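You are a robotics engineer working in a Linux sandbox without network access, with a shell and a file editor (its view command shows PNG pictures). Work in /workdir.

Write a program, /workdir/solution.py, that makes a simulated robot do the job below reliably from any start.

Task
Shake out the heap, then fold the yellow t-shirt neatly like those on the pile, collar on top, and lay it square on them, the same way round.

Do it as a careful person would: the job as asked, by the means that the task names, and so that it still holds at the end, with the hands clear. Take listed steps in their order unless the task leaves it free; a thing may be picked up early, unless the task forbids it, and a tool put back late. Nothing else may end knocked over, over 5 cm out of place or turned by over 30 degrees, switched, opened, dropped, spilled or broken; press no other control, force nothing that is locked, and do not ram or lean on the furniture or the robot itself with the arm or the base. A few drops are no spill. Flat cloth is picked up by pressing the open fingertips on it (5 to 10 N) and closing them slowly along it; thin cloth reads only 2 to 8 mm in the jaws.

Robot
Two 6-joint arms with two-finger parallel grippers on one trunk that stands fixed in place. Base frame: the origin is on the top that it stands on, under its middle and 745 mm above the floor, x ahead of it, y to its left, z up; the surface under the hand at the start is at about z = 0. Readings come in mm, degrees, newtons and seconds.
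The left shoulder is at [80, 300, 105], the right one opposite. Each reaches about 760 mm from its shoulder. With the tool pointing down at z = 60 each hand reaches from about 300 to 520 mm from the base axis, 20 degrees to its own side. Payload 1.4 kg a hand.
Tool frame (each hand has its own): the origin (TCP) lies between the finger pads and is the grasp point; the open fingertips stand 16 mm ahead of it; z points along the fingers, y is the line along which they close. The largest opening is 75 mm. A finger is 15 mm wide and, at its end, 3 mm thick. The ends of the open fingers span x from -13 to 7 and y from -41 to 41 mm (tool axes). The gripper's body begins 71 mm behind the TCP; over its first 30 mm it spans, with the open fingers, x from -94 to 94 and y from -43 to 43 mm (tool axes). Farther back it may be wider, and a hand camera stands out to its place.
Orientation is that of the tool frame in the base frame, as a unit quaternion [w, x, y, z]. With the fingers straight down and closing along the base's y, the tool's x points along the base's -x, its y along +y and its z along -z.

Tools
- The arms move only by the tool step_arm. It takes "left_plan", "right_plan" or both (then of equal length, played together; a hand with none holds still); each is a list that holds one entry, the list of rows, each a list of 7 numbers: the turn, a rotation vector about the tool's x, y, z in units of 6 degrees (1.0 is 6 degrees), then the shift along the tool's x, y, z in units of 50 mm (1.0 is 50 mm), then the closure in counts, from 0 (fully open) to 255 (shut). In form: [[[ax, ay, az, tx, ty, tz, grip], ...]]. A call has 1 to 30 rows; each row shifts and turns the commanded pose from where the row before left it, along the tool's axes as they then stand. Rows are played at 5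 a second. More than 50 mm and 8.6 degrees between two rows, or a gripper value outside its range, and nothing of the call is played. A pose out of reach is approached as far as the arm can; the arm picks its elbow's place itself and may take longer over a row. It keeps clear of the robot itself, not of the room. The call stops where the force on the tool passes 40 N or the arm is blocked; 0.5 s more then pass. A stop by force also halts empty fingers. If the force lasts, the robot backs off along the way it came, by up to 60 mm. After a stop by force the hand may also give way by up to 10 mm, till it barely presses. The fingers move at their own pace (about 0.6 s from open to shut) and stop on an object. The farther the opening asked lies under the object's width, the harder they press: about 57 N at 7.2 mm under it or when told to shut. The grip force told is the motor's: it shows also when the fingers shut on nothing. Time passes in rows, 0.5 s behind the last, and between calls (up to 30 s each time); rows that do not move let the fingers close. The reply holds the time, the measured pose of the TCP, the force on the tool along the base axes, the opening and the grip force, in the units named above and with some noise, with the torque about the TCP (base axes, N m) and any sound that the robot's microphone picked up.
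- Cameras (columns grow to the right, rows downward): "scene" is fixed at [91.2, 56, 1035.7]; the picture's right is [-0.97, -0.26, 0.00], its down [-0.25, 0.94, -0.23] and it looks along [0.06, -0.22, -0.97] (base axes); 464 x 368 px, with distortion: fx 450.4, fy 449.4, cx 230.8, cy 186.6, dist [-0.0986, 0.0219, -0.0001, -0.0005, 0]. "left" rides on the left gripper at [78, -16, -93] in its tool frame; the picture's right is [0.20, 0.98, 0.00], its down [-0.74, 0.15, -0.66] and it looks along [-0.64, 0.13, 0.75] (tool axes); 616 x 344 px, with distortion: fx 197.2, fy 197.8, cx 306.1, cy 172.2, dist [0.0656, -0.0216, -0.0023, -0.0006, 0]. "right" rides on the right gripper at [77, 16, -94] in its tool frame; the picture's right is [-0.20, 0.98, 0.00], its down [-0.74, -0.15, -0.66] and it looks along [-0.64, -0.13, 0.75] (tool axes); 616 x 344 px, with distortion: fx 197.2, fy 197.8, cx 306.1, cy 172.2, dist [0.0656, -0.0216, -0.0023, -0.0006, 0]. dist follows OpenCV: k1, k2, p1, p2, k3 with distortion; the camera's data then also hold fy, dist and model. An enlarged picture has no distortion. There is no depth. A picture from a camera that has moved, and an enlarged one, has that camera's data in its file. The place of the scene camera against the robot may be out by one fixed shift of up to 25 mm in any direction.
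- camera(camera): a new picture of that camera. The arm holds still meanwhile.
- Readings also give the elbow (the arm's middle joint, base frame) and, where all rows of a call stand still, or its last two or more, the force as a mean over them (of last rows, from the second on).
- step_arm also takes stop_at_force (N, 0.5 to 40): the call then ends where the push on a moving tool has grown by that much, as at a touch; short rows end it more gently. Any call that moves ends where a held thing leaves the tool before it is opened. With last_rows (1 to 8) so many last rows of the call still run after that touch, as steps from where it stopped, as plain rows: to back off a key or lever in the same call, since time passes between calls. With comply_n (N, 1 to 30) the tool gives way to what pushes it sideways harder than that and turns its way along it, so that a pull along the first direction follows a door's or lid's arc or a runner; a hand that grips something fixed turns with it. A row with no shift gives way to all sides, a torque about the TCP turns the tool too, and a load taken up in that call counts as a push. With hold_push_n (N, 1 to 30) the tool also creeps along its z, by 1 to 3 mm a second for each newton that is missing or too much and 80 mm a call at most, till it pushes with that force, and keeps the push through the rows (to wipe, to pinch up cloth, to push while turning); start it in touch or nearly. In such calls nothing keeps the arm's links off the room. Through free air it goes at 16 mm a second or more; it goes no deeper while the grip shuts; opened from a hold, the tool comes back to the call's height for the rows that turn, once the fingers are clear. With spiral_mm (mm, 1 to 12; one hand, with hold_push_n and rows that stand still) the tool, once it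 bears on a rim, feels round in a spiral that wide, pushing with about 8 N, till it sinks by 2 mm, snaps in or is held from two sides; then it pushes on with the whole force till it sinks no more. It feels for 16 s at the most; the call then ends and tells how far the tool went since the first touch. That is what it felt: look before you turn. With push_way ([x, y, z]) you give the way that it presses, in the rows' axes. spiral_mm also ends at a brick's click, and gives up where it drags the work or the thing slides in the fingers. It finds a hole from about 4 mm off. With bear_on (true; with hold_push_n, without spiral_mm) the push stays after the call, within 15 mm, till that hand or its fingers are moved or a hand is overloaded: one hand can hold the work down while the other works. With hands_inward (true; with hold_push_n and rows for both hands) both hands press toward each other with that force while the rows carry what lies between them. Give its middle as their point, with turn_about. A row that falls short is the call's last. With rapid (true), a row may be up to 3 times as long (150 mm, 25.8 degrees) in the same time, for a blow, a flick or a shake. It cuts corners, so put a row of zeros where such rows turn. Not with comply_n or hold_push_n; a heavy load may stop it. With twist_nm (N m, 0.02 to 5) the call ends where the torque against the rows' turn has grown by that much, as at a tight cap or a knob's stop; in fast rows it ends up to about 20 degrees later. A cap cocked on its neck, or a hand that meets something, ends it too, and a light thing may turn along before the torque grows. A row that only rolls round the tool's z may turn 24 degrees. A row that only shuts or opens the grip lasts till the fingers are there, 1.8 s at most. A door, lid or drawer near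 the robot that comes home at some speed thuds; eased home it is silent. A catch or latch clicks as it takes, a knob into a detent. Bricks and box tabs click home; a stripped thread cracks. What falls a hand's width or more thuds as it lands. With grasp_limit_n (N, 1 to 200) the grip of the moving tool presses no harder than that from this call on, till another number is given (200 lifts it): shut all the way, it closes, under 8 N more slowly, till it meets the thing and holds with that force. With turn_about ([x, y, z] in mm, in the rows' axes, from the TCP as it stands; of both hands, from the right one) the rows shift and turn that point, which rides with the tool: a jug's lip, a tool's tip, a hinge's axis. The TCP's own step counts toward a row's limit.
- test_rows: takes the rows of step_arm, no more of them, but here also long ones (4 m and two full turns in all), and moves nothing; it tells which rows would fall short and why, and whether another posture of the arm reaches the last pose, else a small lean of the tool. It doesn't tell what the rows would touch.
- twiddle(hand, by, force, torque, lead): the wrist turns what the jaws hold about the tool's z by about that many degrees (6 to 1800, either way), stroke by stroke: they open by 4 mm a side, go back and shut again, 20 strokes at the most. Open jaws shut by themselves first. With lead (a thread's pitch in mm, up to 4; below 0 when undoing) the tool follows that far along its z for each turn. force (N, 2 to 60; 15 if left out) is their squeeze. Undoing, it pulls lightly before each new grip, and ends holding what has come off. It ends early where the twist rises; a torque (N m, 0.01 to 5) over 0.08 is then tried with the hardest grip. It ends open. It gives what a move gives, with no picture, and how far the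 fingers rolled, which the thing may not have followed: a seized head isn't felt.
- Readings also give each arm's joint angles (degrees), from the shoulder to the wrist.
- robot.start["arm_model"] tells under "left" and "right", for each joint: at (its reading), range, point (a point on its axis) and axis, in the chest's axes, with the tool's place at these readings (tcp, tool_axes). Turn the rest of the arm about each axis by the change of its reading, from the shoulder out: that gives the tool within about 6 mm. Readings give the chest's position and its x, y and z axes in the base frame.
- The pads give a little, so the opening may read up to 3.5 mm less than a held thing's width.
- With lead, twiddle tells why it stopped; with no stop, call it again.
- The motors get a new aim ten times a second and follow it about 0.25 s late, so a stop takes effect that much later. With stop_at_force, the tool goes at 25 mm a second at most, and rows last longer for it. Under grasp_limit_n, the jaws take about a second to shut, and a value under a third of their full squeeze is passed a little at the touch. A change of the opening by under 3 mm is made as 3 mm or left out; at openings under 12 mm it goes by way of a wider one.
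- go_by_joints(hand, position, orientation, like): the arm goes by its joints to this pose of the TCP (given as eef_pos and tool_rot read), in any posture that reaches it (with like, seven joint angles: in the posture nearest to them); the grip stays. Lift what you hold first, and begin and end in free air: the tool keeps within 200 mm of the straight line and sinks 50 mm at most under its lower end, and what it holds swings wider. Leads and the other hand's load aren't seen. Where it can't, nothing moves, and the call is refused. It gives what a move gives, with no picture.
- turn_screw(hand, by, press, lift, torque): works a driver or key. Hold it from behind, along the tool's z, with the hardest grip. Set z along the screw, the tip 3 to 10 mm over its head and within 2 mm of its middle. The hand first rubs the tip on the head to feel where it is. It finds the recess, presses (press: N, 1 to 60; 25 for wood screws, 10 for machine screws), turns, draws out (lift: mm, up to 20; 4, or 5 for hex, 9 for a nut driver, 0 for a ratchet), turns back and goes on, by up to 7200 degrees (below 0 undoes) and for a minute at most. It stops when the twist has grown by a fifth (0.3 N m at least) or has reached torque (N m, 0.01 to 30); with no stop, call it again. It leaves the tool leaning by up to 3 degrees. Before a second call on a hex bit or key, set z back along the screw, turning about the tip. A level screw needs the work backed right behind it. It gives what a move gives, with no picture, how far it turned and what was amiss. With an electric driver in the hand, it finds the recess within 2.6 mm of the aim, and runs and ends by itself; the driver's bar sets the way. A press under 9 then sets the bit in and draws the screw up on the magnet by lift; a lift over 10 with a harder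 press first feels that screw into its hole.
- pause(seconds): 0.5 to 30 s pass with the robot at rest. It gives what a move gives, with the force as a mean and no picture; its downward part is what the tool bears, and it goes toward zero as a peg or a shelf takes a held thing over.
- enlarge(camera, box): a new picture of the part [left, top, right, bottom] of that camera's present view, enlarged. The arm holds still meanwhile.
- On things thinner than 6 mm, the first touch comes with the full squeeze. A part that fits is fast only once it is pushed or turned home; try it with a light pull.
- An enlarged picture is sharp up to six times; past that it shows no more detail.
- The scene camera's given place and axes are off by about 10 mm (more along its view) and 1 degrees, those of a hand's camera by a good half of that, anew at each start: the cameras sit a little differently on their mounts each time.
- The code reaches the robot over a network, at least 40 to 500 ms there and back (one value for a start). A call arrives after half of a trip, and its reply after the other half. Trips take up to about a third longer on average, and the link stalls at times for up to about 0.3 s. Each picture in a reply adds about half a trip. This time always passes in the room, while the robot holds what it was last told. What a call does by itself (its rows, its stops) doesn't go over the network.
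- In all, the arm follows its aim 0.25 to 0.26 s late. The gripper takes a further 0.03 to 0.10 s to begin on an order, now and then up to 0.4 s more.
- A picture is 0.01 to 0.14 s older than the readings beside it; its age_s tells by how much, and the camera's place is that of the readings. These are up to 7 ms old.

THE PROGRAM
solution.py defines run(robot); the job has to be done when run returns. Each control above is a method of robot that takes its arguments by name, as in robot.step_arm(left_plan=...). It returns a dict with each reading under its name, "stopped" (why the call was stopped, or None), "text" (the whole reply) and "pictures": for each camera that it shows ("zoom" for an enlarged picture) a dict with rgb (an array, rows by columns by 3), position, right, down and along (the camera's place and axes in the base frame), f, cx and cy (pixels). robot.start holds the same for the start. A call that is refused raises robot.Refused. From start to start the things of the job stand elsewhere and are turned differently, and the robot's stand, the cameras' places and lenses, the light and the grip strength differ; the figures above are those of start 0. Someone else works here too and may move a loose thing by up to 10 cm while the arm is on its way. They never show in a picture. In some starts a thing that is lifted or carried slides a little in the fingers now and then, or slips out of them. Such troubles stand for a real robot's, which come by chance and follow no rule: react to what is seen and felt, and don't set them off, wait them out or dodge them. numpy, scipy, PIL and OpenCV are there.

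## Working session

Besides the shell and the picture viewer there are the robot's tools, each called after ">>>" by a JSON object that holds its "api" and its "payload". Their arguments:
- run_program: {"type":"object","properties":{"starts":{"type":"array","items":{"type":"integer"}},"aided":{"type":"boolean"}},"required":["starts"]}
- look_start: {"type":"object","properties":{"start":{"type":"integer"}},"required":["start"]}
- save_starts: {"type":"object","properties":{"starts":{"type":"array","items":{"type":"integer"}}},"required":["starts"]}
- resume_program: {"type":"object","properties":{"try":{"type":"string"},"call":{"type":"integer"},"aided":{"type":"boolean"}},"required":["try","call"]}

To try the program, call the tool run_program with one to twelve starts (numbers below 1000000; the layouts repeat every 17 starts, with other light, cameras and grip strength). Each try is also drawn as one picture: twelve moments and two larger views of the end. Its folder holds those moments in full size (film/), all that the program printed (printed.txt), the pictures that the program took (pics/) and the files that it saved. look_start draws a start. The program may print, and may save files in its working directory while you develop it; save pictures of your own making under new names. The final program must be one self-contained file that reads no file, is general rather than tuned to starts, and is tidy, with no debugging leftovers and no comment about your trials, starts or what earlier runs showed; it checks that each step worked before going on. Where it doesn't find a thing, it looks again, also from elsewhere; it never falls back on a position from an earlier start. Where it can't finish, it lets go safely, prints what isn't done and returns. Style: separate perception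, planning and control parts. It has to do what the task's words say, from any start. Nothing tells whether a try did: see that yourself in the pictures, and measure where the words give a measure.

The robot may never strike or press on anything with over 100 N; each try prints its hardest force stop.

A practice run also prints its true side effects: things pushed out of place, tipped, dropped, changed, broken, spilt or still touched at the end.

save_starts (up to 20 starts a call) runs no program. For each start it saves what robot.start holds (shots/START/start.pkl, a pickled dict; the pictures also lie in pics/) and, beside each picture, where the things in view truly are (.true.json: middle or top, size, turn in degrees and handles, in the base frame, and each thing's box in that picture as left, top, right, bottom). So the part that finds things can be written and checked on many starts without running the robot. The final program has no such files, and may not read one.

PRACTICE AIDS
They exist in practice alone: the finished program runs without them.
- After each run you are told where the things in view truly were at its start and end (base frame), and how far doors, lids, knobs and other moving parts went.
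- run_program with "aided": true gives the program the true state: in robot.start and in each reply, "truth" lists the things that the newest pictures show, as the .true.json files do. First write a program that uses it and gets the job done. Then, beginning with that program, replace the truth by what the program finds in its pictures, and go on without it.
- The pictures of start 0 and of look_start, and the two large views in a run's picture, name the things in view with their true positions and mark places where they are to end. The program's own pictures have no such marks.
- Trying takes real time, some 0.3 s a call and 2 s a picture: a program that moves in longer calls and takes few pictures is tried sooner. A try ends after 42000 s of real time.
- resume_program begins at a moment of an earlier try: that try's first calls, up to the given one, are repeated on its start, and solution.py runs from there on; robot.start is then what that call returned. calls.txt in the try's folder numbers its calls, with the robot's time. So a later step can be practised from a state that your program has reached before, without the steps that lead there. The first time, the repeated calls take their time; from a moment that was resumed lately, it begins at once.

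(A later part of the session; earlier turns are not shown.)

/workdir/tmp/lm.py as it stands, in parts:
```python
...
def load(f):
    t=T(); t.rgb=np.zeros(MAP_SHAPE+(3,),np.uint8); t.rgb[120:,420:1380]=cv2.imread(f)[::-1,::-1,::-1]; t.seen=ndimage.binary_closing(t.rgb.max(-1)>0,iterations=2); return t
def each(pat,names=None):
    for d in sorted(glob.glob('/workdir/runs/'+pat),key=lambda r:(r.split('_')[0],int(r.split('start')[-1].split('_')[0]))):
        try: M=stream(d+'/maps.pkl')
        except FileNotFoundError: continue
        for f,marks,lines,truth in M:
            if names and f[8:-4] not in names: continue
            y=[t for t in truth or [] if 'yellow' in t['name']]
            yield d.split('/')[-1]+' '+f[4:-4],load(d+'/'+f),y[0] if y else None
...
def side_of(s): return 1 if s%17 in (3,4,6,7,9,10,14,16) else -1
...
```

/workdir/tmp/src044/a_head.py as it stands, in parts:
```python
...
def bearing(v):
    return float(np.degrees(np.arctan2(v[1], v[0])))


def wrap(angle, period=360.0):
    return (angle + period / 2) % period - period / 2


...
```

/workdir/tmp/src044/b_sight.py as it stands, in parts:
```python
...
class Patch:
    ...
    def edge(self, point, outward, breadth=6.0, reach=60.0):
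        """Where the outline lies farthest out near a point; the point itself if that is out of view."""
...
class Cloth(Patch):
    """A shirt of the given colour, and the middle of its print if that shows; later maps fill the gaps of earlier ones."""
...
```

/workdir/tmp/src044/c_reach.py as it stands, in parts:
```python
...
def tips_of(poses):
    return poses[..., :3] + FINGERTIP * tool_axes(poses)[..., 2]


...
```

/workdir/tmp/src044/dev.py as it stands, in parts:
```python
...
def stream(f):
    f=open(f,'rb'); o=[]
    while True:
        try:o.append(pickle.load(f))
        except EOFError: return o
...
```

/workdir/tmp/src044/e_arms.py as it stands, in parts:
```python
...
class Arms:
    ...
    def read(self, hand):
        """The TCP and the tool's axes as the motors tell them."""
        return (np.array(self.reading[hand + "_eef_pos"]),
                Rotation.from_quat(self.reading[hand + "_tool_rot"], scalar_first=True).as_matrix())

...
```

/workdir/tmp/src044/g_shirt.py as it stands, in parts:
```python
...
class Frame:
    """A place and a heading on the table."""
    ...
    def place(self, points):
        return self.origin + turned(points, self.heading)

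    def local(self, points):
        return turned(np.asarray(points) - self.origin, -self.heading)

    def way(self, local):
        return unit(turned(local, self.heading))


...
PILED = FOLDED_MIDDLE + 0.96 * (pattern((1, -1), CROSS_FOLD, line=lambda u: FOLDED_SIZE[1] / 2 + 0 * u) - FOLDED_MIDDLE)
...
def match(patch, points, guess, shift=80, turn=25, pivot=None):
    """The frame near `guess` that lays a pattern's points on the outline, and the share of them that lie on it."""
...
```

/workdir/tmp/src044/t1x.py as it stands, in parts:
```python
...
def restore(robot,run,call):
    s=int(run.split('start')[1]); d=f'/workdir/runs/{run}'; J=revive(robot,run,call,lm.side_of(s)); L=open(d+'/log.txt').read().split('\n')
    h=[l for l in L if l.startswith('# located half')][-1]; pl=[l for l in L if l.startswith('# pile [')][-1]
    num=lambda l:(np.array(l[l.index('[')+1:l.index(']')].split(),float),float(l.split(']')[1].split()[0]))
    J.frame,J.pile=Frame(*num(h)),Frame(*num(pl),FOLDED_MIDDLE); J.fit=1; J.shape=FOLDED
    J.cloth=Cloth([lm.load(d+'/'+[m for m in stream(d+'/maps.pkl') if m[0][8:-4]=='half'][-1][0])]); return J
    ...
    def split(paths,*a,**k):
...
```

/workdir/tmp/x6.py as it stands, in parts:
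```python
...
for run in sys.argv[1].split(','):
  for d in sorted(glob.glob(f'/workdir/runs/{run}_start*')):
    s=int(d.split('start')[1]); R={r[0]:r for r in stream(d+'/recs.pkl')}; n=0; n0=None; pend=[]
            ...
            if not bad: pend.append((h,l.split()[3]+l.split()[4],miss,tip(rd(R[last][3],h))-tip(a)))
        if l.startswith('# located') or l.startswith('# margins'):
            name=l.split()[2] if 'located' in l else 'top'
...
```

```bash
cd /workdir/tmp; cat > z1.py <<'EOF'
# z1.py RUNS: headings of packet, pile, hands and result
from lm import *
import re
def frame_of(line,shape):
    a,b=shape-shape.mean(0),line-line.mean(0); ang=np.degrees(np.arctan2((a[:,0]*b[:,1]-a[:,1]*b[:,0]).sum(),(a*b).sum())); return Frame(line.mean(0),ang,shape.mean(0))
def arrs(l): return {h:np.array(a.replace(',',' ').split(),float) for h,a in re.findall(r"'(left|right)': array\(\[([^\]]*)\]",l)}
for g in (-1,1):
 for run in sys.argv[1].split(','):
  for d in sorted(glob.glob(f'/workdir/runs/{run}_start*')):
    s=int(d.split('start')[-1])
    if side_of(s)!=g: continue
    try: M=stream(d+'/maps.pkl')
    except FileNotFoundError: continue
    Tp=[m for m in M if m[0][8:-4]=='top']
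    if not Tp: continue
    f,_,lines,truth=Tp[0]; F=frame_of(lines[1],PILED)
    L=open(d+'/log.txt').read(); L=L[:L.index('# margins')]
    pk=[l for l in L.split('\n') if l.startswith('# located half')][-1]; hd=float(pk.split(']')[1].split()[0])
    tk=L[L.rindex('# take'):]; tk=tk[:tk.index('# mid')].replace('\n',' '); a,b=tk.split('} {')[:2]; A,B=arrs(a),arrs(b)
    h0=bearing(tips_of(A['left'])[:2]-tips_of(A['right'])[:2])-90 if False else 0
    from c_reach import tips_of
    va,vb=(tips_of(X['left'])-tips_of(X['right']) for X in (A,B))
    y=[t for t in truth if 'yellow' in t['name']][0]; N=F.local(np.array(y['neck'][:2]))
    t=load(d+'/'+f); c=Cloth([t]); fr,fit=match(c,PILED,F,30,20); o=F.local(c.outline)
    # fold edge slope
    e=np.array([F.local(c.edge(F.place([209,v]),F.way([-1,0]),4.0,40.)) for v in range(-55,56,10)]); sl=-np.degrees(np.arctan(np.polyfit(e[:,1],e[:,0],1)[0]))
    fl=F.local(c.flower) if c.flower is not None else [0,0]
    gaps=re.findall(r'# pinched (\w+) \w+ \d+ lag \S+ gap (\S+)',L[L.rindex('# take'):])
    print(run,s,'LR'[g<0],'packet %6.1f pile %6.1f handsturn %6.1f span %.0f>%.0f | aim-pile %5.1f | fit-pile %5.1f edge %5.1f neck v %4.0f flower v %4.0f mid v %4.0f u %4.0f'%(hd,F.heading%360 if g<0 else F.heading,wrap(bearing(vb[:2])-bearing(va[:2])),np.linalg.norm(va),np.linalg.norm(vb),wrap(hd+180+bearing(vb[:2])-bearing(va[:2])-F.heading),wrap(fr.heading-F.heading),sl,N[1],fl[1],F.local(c.centre)[1],F.local(c.centre)[0]),'cants',[(h[0],A[h][3:].round().astype(int).tolist(),B[h][3:].round().astype(int).tolist()) for h in ('left','right')] if len(sys.argv)>2 else '',[(h[0],x) for h,x in gaps])
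EOF
python z1.py 040,042,044
```

```text
040 187 R packet   10.4 pile  182.5 handsturn   -7.9 span 120>133 | aim-pile   0.0 | fit-pile  -7.8 edge -16.7 neck v  -28 flower v   19 mid v    7 u  327 cants  [('r', '6.7'), ('l', '7.3')]
040 189 R packet   -6.5 pile  172.5 handsturn   -1.0 span 120>133 | aim-pile  -0.0 | fit-pile   3.1 edge   1.2 neck v   -9 flower v   14 mid v   -3 u  318 cants  [('r', '7.0'), ('l', '3.1'), ('l', '6.6')]
040 192 R packet   14.7 pile  180.5 handsturn  -14.2 span 128>141 | aim-pile  -0.0 | fit-pile   9.1 edge   4.2 neck v    8 flower v   -7 mid v   -6 u  319 cants  [('r', '7.8'), ('l', '8.3')]
040 199 R packet    8.5 pile  177.2 handsturn  -11.4 span 120>133 | aim-pile  -0.0 | fit-pile  -5.5 edge  -6.8 neck v  -34 flower v   -2 mid v    1 u  307 cants  [('r', '7.5'), ('l', '6.5')]
042 204 R packet  -11.7 pile  180.4 handsturn   12.1 span 128>151 | aim-pile   0.1 | fit-pile  13.8 edge   8.6 neck v   32 flower v   23 mid v   16 u  323 cants  [('r', '7.8'), ('l', '5.7')]
042 205 R packet   -1.6 pile  184.5 handsturn    6.2 span 128>151 | aim-pile   0.0 | fit-pile   5.8 edge   3.2 neck v   12 flower v    4 mid v    2 u  324 cants  [('r', '8.4'), ('l', '4.3'), ('l', '7.6')]
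042 209 R packet    6.2 pile  178.9 handsturn   -7.3 span 128>151 | aim-pile   0.0 | fit-pile   5.2 edge   4.2 neck v   31 flower v   14 mid v    9 u  317 cants  [('r', '7.7'), ('l', '8.2')]
042 212 R packet   -2.2 pile  190.7 handsturn   12.8 span 128>151 | aim-pile  -0.0 | fit-pile   7.6 edge   8.3 neck v   23 flower v   12 mid v   13 u  321 cants  [('r', '7.8'), ('l', '6.4')]
044 221 R packet   -1.1 pile  185.7 handsturn   -0.1 span 128>151 | aim-pile  -6.9 | fit-pile  -6.1 edge  -6.9 neck v  -16 flower v    9 mid v  -11 u  318 cants  [('r', '7.3'), ('l', '6.2')]
044 222 R packet    1.1 pile  189.0 handsturn    0.9 span 128>151 | aim-pile  -7.1 | fit-pile -14.8 edge  -3.5 neck v  -38 flower v   -6 mid v  -11 u  319 cants  [('r', '7.0'), ('l', '5.1')]
044 223 R packet   -6.6 pile  176.5 handsturn   -3.9 span 120>143 | aim-pile  -7.0 | fit-pile  -3.6 edge  -3.0 neck v  -16 flower v   11 mid v   -1 u  306 cants  [('r', '7.8'), ('l', '3.4'), ('l', '5.0')]
044 226 R packet   -0.7 pile  182.8 handsturn   -3.5 span 128>151 | aim-pile  -7.0 | fit-pile -15.8 edge  -7.7 neck v  -18 flower v   -4 mid v  -12 u  318 cants  [('r', '7.1'), ('l', '7.1')]
044 229 R packet    0.4 pile  191.5 handsturn    4.1 span 128>151 | aim-pile  -7.0 | fit-pile  -1.5 edge  -0.8 neck v    9 flower v   10 mid v    7 u  312 cants  [('r', '8.0'), ('l', '6.4')]
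044 232 R packet   -4.3 pile  181.3 handsturn   -1.5 span 128>151 | aim-pile  -7.0 | fit-pile  -8.6 edge  -3.0 neck v  -22 flower v    2 mid v   -9 u  320 cants  [('r', '7.1'), ('l', '5.2')]
040 190 L packet  -88.5 pile   16.7 handsturn  -74.7 span 120>133 | aim-pile   0.0 | fit-pile  -4.6 edge  -5.5 neck v   -7 flower v  -13 mid v   -1 u  323 cants  [('l', '7.0'), ('r', '5.8')]
040 191 L packet  -94.7 pile   15.9 handsturn  -69.4 span 120>133 | aim-pile   0.0 | fit-pile  -5.0 edge  -5.0 neck v   23 flower v    6 mid v   -3 u  322 cants  [('l', '6.3'), ('r', '5.9')]
040 193 L packet  -96.5 pile   22.5 handsturn  -61.0 span 120>133 | aim-pile  -0.0 | fit-pile  -2.6 edge  -3.3 neck v  -16 flower v    6 mid v   -2 u  329 cants  [('l', '7.1'), ('r', '6.1')]
040 194 L packet  -93.7 pile   19.2 handsturn  -67.2 span 120>133 | aim-pile  -0.1 | fit-pile   3.8 edge  -2.6 neck v   -9 flower v    8 mid v    5 u  319 cants  [('l', '6.9'), ('r', '8.4')]
040 196 L packet  -95.5 pile    8.1 handsturn  -76.4 span 120>133 | aim-pile  -0.0 | fit-pile  -0.1 edge  -8.2 neck v    5 flower v   10 mid v    4 u  319 cants  [('l', '7.0'), ('r', '6.5')]
040 197 L packet  -95.1 pile   15.2 handsturn  -69.7 span 120>133 | aim-pile   0.0 | fit-pile  -8.5 edge  -9.0 neck v  -10 flower v   -5 mid v   -3 u  323 cants  [('l', '7.1'), ('r', '6.5')]
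040 203 L packet  -95.7 pile   15.7 handsturn  -68.7 span 120>133 | aim-pile  -0.0 | fit-pile  -0.3 edge  -1.8 neck v   -1 flower v    9 mid v    2 u  323 cants  [('l', '6.6'), ('r', '7.5')]
042 207 L packet  -91.6 pile   16.3 handsturn  -72.1 span 128>151 | aim-pile  -0.0 | fit-pile  -8.4 edge  -7.8 neck v   -6 flower v   -1 mid v   -5 u  310 cants  [('l', '6.4'), ('r', '8.1')]
042 208 L packet  -92.8 pile   16.8 handsturn  -70.4 span 128>151 | aim-pile   0.0 | fit-pile  -7.5 edge -10.6 neck v   -1 flower v    6 mid v    6 u  318 cants  [('l', '6.4'), ('r', '6.4')]
042 210 L packet  -89.2 pile   23.2 handsturn  -67.5 span 128>151 | aim-pile   0.1 | fit-pile  -9.7 edge -10.5 neck v  -19 flower v   10 mid v   -0 u  332 cants  [('l', '3.9'), ('r', '6.8'), ('l', '6.1')]
042 211 L packet  -88.7 pile   19.8 handsturn  -71.5 span 128>151 | aim-pile   0.0 | fit-pile  -2.8 edge   3.5 neck v  -20 flower v   -6 mid v   11 u  318 cants  [('l', '5.7'), ('r', '6.5')]
042 213 L packet  -88.4 pile    8.4 handsturn  -83.2 span 128>151 | aim-pile  -0.0 | fit-pile   0.8 edge -11.3 neck v  -42 flower v  -19 mid v  -13 u  329 cants  [('l', '3.1'), ('r', '7.0'), ('l', '3.9')]
042 218 L packet  -91.1 pile   17.1 handsturn  -71.8 span 128>151 | aim-pile   0.0 | fit-pile  -6.5 edge  -8.7 neck v  -30 flower v   -7 mid v   -4 u  315 cants  [('l', '3.3'), ('r', '6.7'), ('l', '4.4')]
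044 224 L packet  -90.9 pile   11.9 handsturn  -73.3 span 120>143 | aim-pile   3.9 | fit-pile  -4.3 edge  -3.7 neck v   -4 flower v   -7 mid v    6 u  316 cants  [('l', '6.6'), ('r', '7.3')]
044 225 L packet  -90.2 pile   14.7 handsturn  -71.1 span 128>151 | aim-pile   4.0 | fit-pile  -3.9 edge  -3.1 neck v   18 flower v    2 mid v    9 u  318 cants  [('l', '7.2'), ('r', '6.8')]
044 227 L packet  -91.6 pile   19.4 handsturn  -65.0 span 120>143 | aim-pile   4.0 | fit-pile  -0.2 edge  -4.9 neck v   -7 flower v    6 mid v    5 u  319 cants  [('l', '6.1'), ('r', '6.8')]
044 228 L packet  -91.4 pile   15.5 handsturn  -69.1 span 128>151 | aim-pile   4.0 | fit-pile   0.7 edge  -0.1 neck v    0 flower v   14 mid v    8 u  318 cants  [('l', '7.8'), ('r', '6.8')]
044 230 L packet  -93.7 pile    8.2 handsturn  -74.0 span 128>151 | aim-pile   4.0 | fit-pile  -3.5 edge  -2.7 neck v   10 flower v    3 mid v    8 u  311 cants  [('l', '6.0'), ('r', '6.6')]
044 231 L packet  -89.5 pile   13.2 handsturn  -73.2 span 128>151 | aim-pile   4.0 | fit-pile  -3.9 edge  -6.4 neck v  -26 flower v    2 mid v   -4 u  319 cants  [('l', '5.6'), ('r', '7.7')]
```

```bash
cd /workdir/tmp; awk '/# margins/{p=1} p' ../runs/044_start227/log.txt | cut -c1-230 | head -n 90; ls ../runs/044_start227/
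```

```text
# margins [  2.  -10.   -7.   11.4] [316.1   5.7] [('t-s', 399.0, 121.0, 95.0), ('gre', 416.0, 135.0, -75.0), ('pin', 408.0, 122.0, -72.0), ('oar', 410.0, 131.0, -73.0)]
266 step_arm real=3213 t=428.0 left_plan=5 rapid=True | l [336.3, 213.4, 353.0] F=[2, 0, 2] gap=0.0
267 camera real=3214 t=None camera=left TRUE own=[[472, 217, 57], [477, 102, 66], [427, 164, 64], [477, 132, 63]] neck=[494, 153, 51] open=0.26 top=95.0
268 step_arm real=3215 t=430.4 left_plan=6 right_plan=6 rapid=True | l [304.8, 472.4, 178.5] F=[0, 0, 1] gap=0.0 | r [446.5, -321.4, 113.7] F=[0, 0, -1] gap=54.0
269 step_arm real=3216 t=431.9 left_plan=3 right_plan=3 rapid=True | l [304.8, 472.4, 178.4] F=[0, -1, 1] gap=0.0 | r [444.0, -321.8, 116.0] F=[-2, 0, 1] gap=54.0
270 camera real=3216 t=None camera=scene TRUE own=[[472, 217, 57], [477, 102, 66], [427, 164, 64], [477, 132, 63]] neck=[494, 153, 51] open=0.26 top=95.0
271 enlarge real=3218 t=None camera=scene box=[240, 138, 385, 253] TRUE own=[[472, 217, 57], [477, 102, 66], [427, 164, 64], [477, 132, 63]] neck=[494, 153, 51] open=0.26 top=95.0
272 step_arm real=3220 t=436.9 left_plan=13 rapid=True | l [461.4, -19.3, 154.0] F=[-2, 4, -1] gap=0.0
273 step_arm real=3221 t=438.4 left_plan=4 rapid=True | l [461.9, -21.2, 23.7] F=[2, -5, 9] gap=0.0
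# down [473.8  -1.1   5.5] [ 1.7 -4.6  8.7]
274 step_arm real=3222 t=440.3 left_plan=6 | l [456.0, 7.1, 24.9] F=[3, -4, -1] gap=0.0
# part 6.5 [464.7  26.9   5.5] [ 2.8 -4.2 -0.9]
275 step_arm real=3229 t=441.6 left_plan=3 | l [442.4, 44.3, 23.0] F=[3, -5, 0] gap=0.0
# part 6.5 [450.   63.8   3.9] [ 3.  -5.  -0.3]
276 step_arm real=3237 t=442.9 left_plan=3 | l [427.5, 86.0, 25.8] F=[2, -3, 1] gap=0.0
# part 6.5 [434.2 105.4   7.4] [ 2.1 -3.4  1. ]
277 step_arm real=3250 t=444.3 left_plan=3 | l [411.6, 129.9, 25.6] F=[2, -4, 0] gap=0.0
# part 6.5 [416.7 149.2   7.8] [ 1.7 -3.5  0.2]
278 step_arm real=3263 t=445.6 left_plan=3 | l [397.7, 169.8, 24.9] F=[1, -3, 1] gap=0.0
# part 6.5 [401.7 188.7   7.5] [ 1.4 -3.   1.2]
# pushed [401.7 188.7   7.5] [399.  191.8   2.5] [-153.6   16.5   30.6] [-153.5   15.7   31.3] [ 1.4 -3.   1.2]
279 camera real=3266 t=None camera=left TRUE own=[[417, 357, 57], [427, 242, 66], [375, 301, 64], [426, 272, 63]] neck=[442, 294, 51] open=0.26 top=94.0
280 step_arm real=3280 t=447.2 left_plan=3 | l [414.4, 134.1, 43.9] F=[-2, 2, -1] gap=0.0
281 step_arm real=3281 t=449.0 left_plan=5 | l [413.9, 134.4, 142.2] F=[-1, 1, -1] gap=0.0
282 go_by_joints real=3282 t=450.1 hand=left position=[412.64127493722816, 133.54240046917607, 143.7993935541778] orientation=[-0.21682319914722212, 0.9329528080685189, 0.20825361069867096, 0.19803330997485255] like=[43.9, 25.9, 0
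283 step_arm real=3284 t=453.3 left_plan=12 right_plan=12 rapid=True | l [306.3, 476.2, 178.5] F=[-1, -1, -1] gap=0.0 | r [444.8, -321.1, 115.7] F=[-1, 0, 0] gap=54.0
284 camera real=3285 t=None camera=scene TRUE own=[[417, 357, 57], [427, 242, 66], [375, 301, 64], [426, 272, 63]] neck=[442, 294, 51] open=0.26 top=94.0
285 enlarge real=3286 t=None camera=scene box=[236, 69, 381, 184] TRUE own=[[417, 357, 57], [427, 242, 66], [375, 301, 64], [426, 272, 63]] neck=[442, 294, 51] open=0.26 top=94.0
# back [337.4 275.1] 26 -> [355.6 265.7] 22 0.97 [('t-s', 348.0, 257.0, 94.0), ('pin', 357.0, 258.0, -69.0), ('gre', 364.0, 264.0, -70.0), ('oar', 383.0, 207.0, -71.0)]
286 step_arm real=3288 t=457.1 left_plan=7 rapid=True | l [417.7, 123.4, 155.9] F=[0, -1, 1] gap=0.0
287 step_arm real=3289 t=458.6 left_plan=4 rapid=True | l [421.1, 121.3, 24.5] F=[2, -2, 6] gap=0.0
# down [425.6 139.6   5.3] [ 1.5 -2.4  6.1]
288 step_arm real=3291 t=460.6 left_plan=6 | l [413.5, 148.8, 26.8] F=[3, -2, 0] gap=0.0
# part 6.5 [416.3 166.5   7.4] [ 2.9 -1.9  0. ]
289 step_arm real=3298 t=461.9 left_plan=3 | l [401.4, 184.2, 25.0] F=[3, -4, 2] gap=0.0
# part 6.5 [401.7 200.6   5.4] [ 3.1 -4.   2.2]
290 step_arm real=3317 t=463.2 left_plan=3 | l [388.0, 224.7, 24.9] F=[3, -3, 1] gap=0.0
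# part 6.5 [385.6 239.8   5.4] [ 2.6 -3.4  1.2]
291 step_arm real=3334 t=464.6 left_plan=3 | l [372.3, 267.1, 24.4] F=[4, -1, 2] gap=0.0
# part 6.5 [367.2 280.8   5.2] [ 3.9 -0.8  2.3]
292 step_arm real=3351 t=466.1 left_plan=4 | l [350.7, 322.8, 25.9] F=[3, 0, 0] gap=0.0
# part 6.5 [342.9 334.7   7.1] [ 2.6 -0.3 -0.5]
# pushed [342.9 334.7   7.1] [340.8 335.6   0. ] [ 29.9 -10.1  18.3] [ 29.5 -10.3  18.3] [ 2.6 -0.3 -0.5]
293 camera real=3355 t=None camera=left TRUE own=[[279, 495, 49], [339, 398, 64], [266, 427, 59], [325, 424, 59]] neck=[330, 450, 46] open=0.26 top=94.0
294 step_arm real=3356 t=467.8 left_plan=3 | l [370.3, 284.2, 43.8] F=[-2, 1, -1] gap=0.0
295 step_arm real=3357 t=469.5 left_plan=5 | l [367.1, 283.5, 145.4] F=[-1, 0, -2] gap=0.0
296 go_by_joints real=3358 t=470.5 hand=left position=[367.8118840444126, 283.8619621036345, 145.04777009998645] orientation=[0.06560368664147165, -0.23823274055577975, 0.9586507383489143, 0.1411739334629852] like=[7.9, 15.1, 0.0,
297 step_arm real=3359 t=472.5 left_plan=6 rapid=True | l [278.4, 524.1, 297.6] F=[-1, -1, -2] gap=0.0
298 camera real=3360 t=None camera=left TRUE own=[[279, 495, 49], [339, 398, 63], [266, 427, 59], [325, 424, 59]] neck=[330, 450, 46] open=0.26 top=94.0
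# back [274.9 415.5] 29 -> [263.8 390. ] 53 0.76 [('t-s', 263.0, 375.0, 94.0), ('pin', 271.0, 380.0, -42.0), ('gre', 273.0, 382.0, -43.0), ('oar', 378.0, 219.0, -70.0)]
# Traceback (most recent call last):
  File "solution.py", line 2402, in run_job
    part()
    ~~~~^^
  File "solution.py", line 2394, in tidy_up
    self.return_pile()
    ~~~~~~~~~~~~~~~~^^
  File "solution.py", line 2330, in return_pile
    self.handler.push(*push)
    ~~~~~~~~~~~~~~~~~^^^^^^^
  File "solution.py", line 2084, in push
    self.hover({hand: path[0] + 70 * UP}, {hand: SHUT}, 190.0)
    ~~~~~~~~~~^^^^^^^^^^^^^^^^^^^^^^^^^^^^^^^^^^^^^^^^^^^^^^^^
  File "solution.py", line 1872, in hover
    self.arms.follow(approach(self.cell, self.arms.now, poses, height), opening)
                     ~~~~~~~~^^^^^^^^^^^^^^^^^^^^^^^^^^^^^^^^^^^^^^^^^
  File "solution.py", line 1134, in approach
    raise NoWay(f"no clear path for the {' and '.join(poses)} hand")
<run_path>.NoWay: no clear path for the left hand

299 step_arm real=3363 t=475.7 left_plan=6 right_plan=6 rapid=True | l [446.5, 299.0, 228.6] F=[-2, 1, -2] gap=74.9 | r [446.5, -319.7, 115.4] F=[-2, -1, 0] gap=74.9
calls.txt
film
film.png
keep.pkl
log.txt
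map_038_pile.png
map_042_heap.png
map_060_cuff.png
map_078_hem.png
map_123_hem.png
map_138_p2.png
map_148_sidehang.png
map_166_p2a.png
map_178_rehang.png
map_191_p3.png
map_199_side.png
map_221_p4.png
map_229_half.png
map_231_pile.png
map_244_pile.png
map_258_p5.png
map_265_top.png
map_285_back.png
map_298_back.png
maps.pkl
pics
printed.txt
probe_2_held_left.jpg
probe_2_held_right.jpg
probe_2_opened_left.jpg
probe_2_opened_right.jpg
probe_2_pinched_left.jpg
probe_2_pinched_right.jpg
probe_2a_held_left.jpg
probe_2a_held_right.jpg
probe_2a_opened_left.jpg
probe_2a_opened_right.jpg
probe_2a_pinched_left.jpg
probe_2a_pinched_right.jpg
probe_3_held_left.jpg
probe_3_held_right.jpg
probe_3_opened_left.jpg
probe_3_opened_right.jpg
probe_3_pinched_left.jpg
probe_3_pinched_right.jpg
probe_4_held_left.jpg
probe_4_held_right.jpg
probe_4_opened_left.jpg
probe_4_opened_right.jpg
probe_4_pinched_left.jpg
probe_4_pinched_right.jpg
probe_5_held_left.jpg
probe_5_held_right.jpg
probe_5_opened_left.jpg
probe_5_opened_right.jpg
probe_5_pinched_left.jpg
probe_5_pinched_right.jpg
probe_5_pushed_left.jpg
probe_6_above.jpg
recs.pkl
solution.py
```

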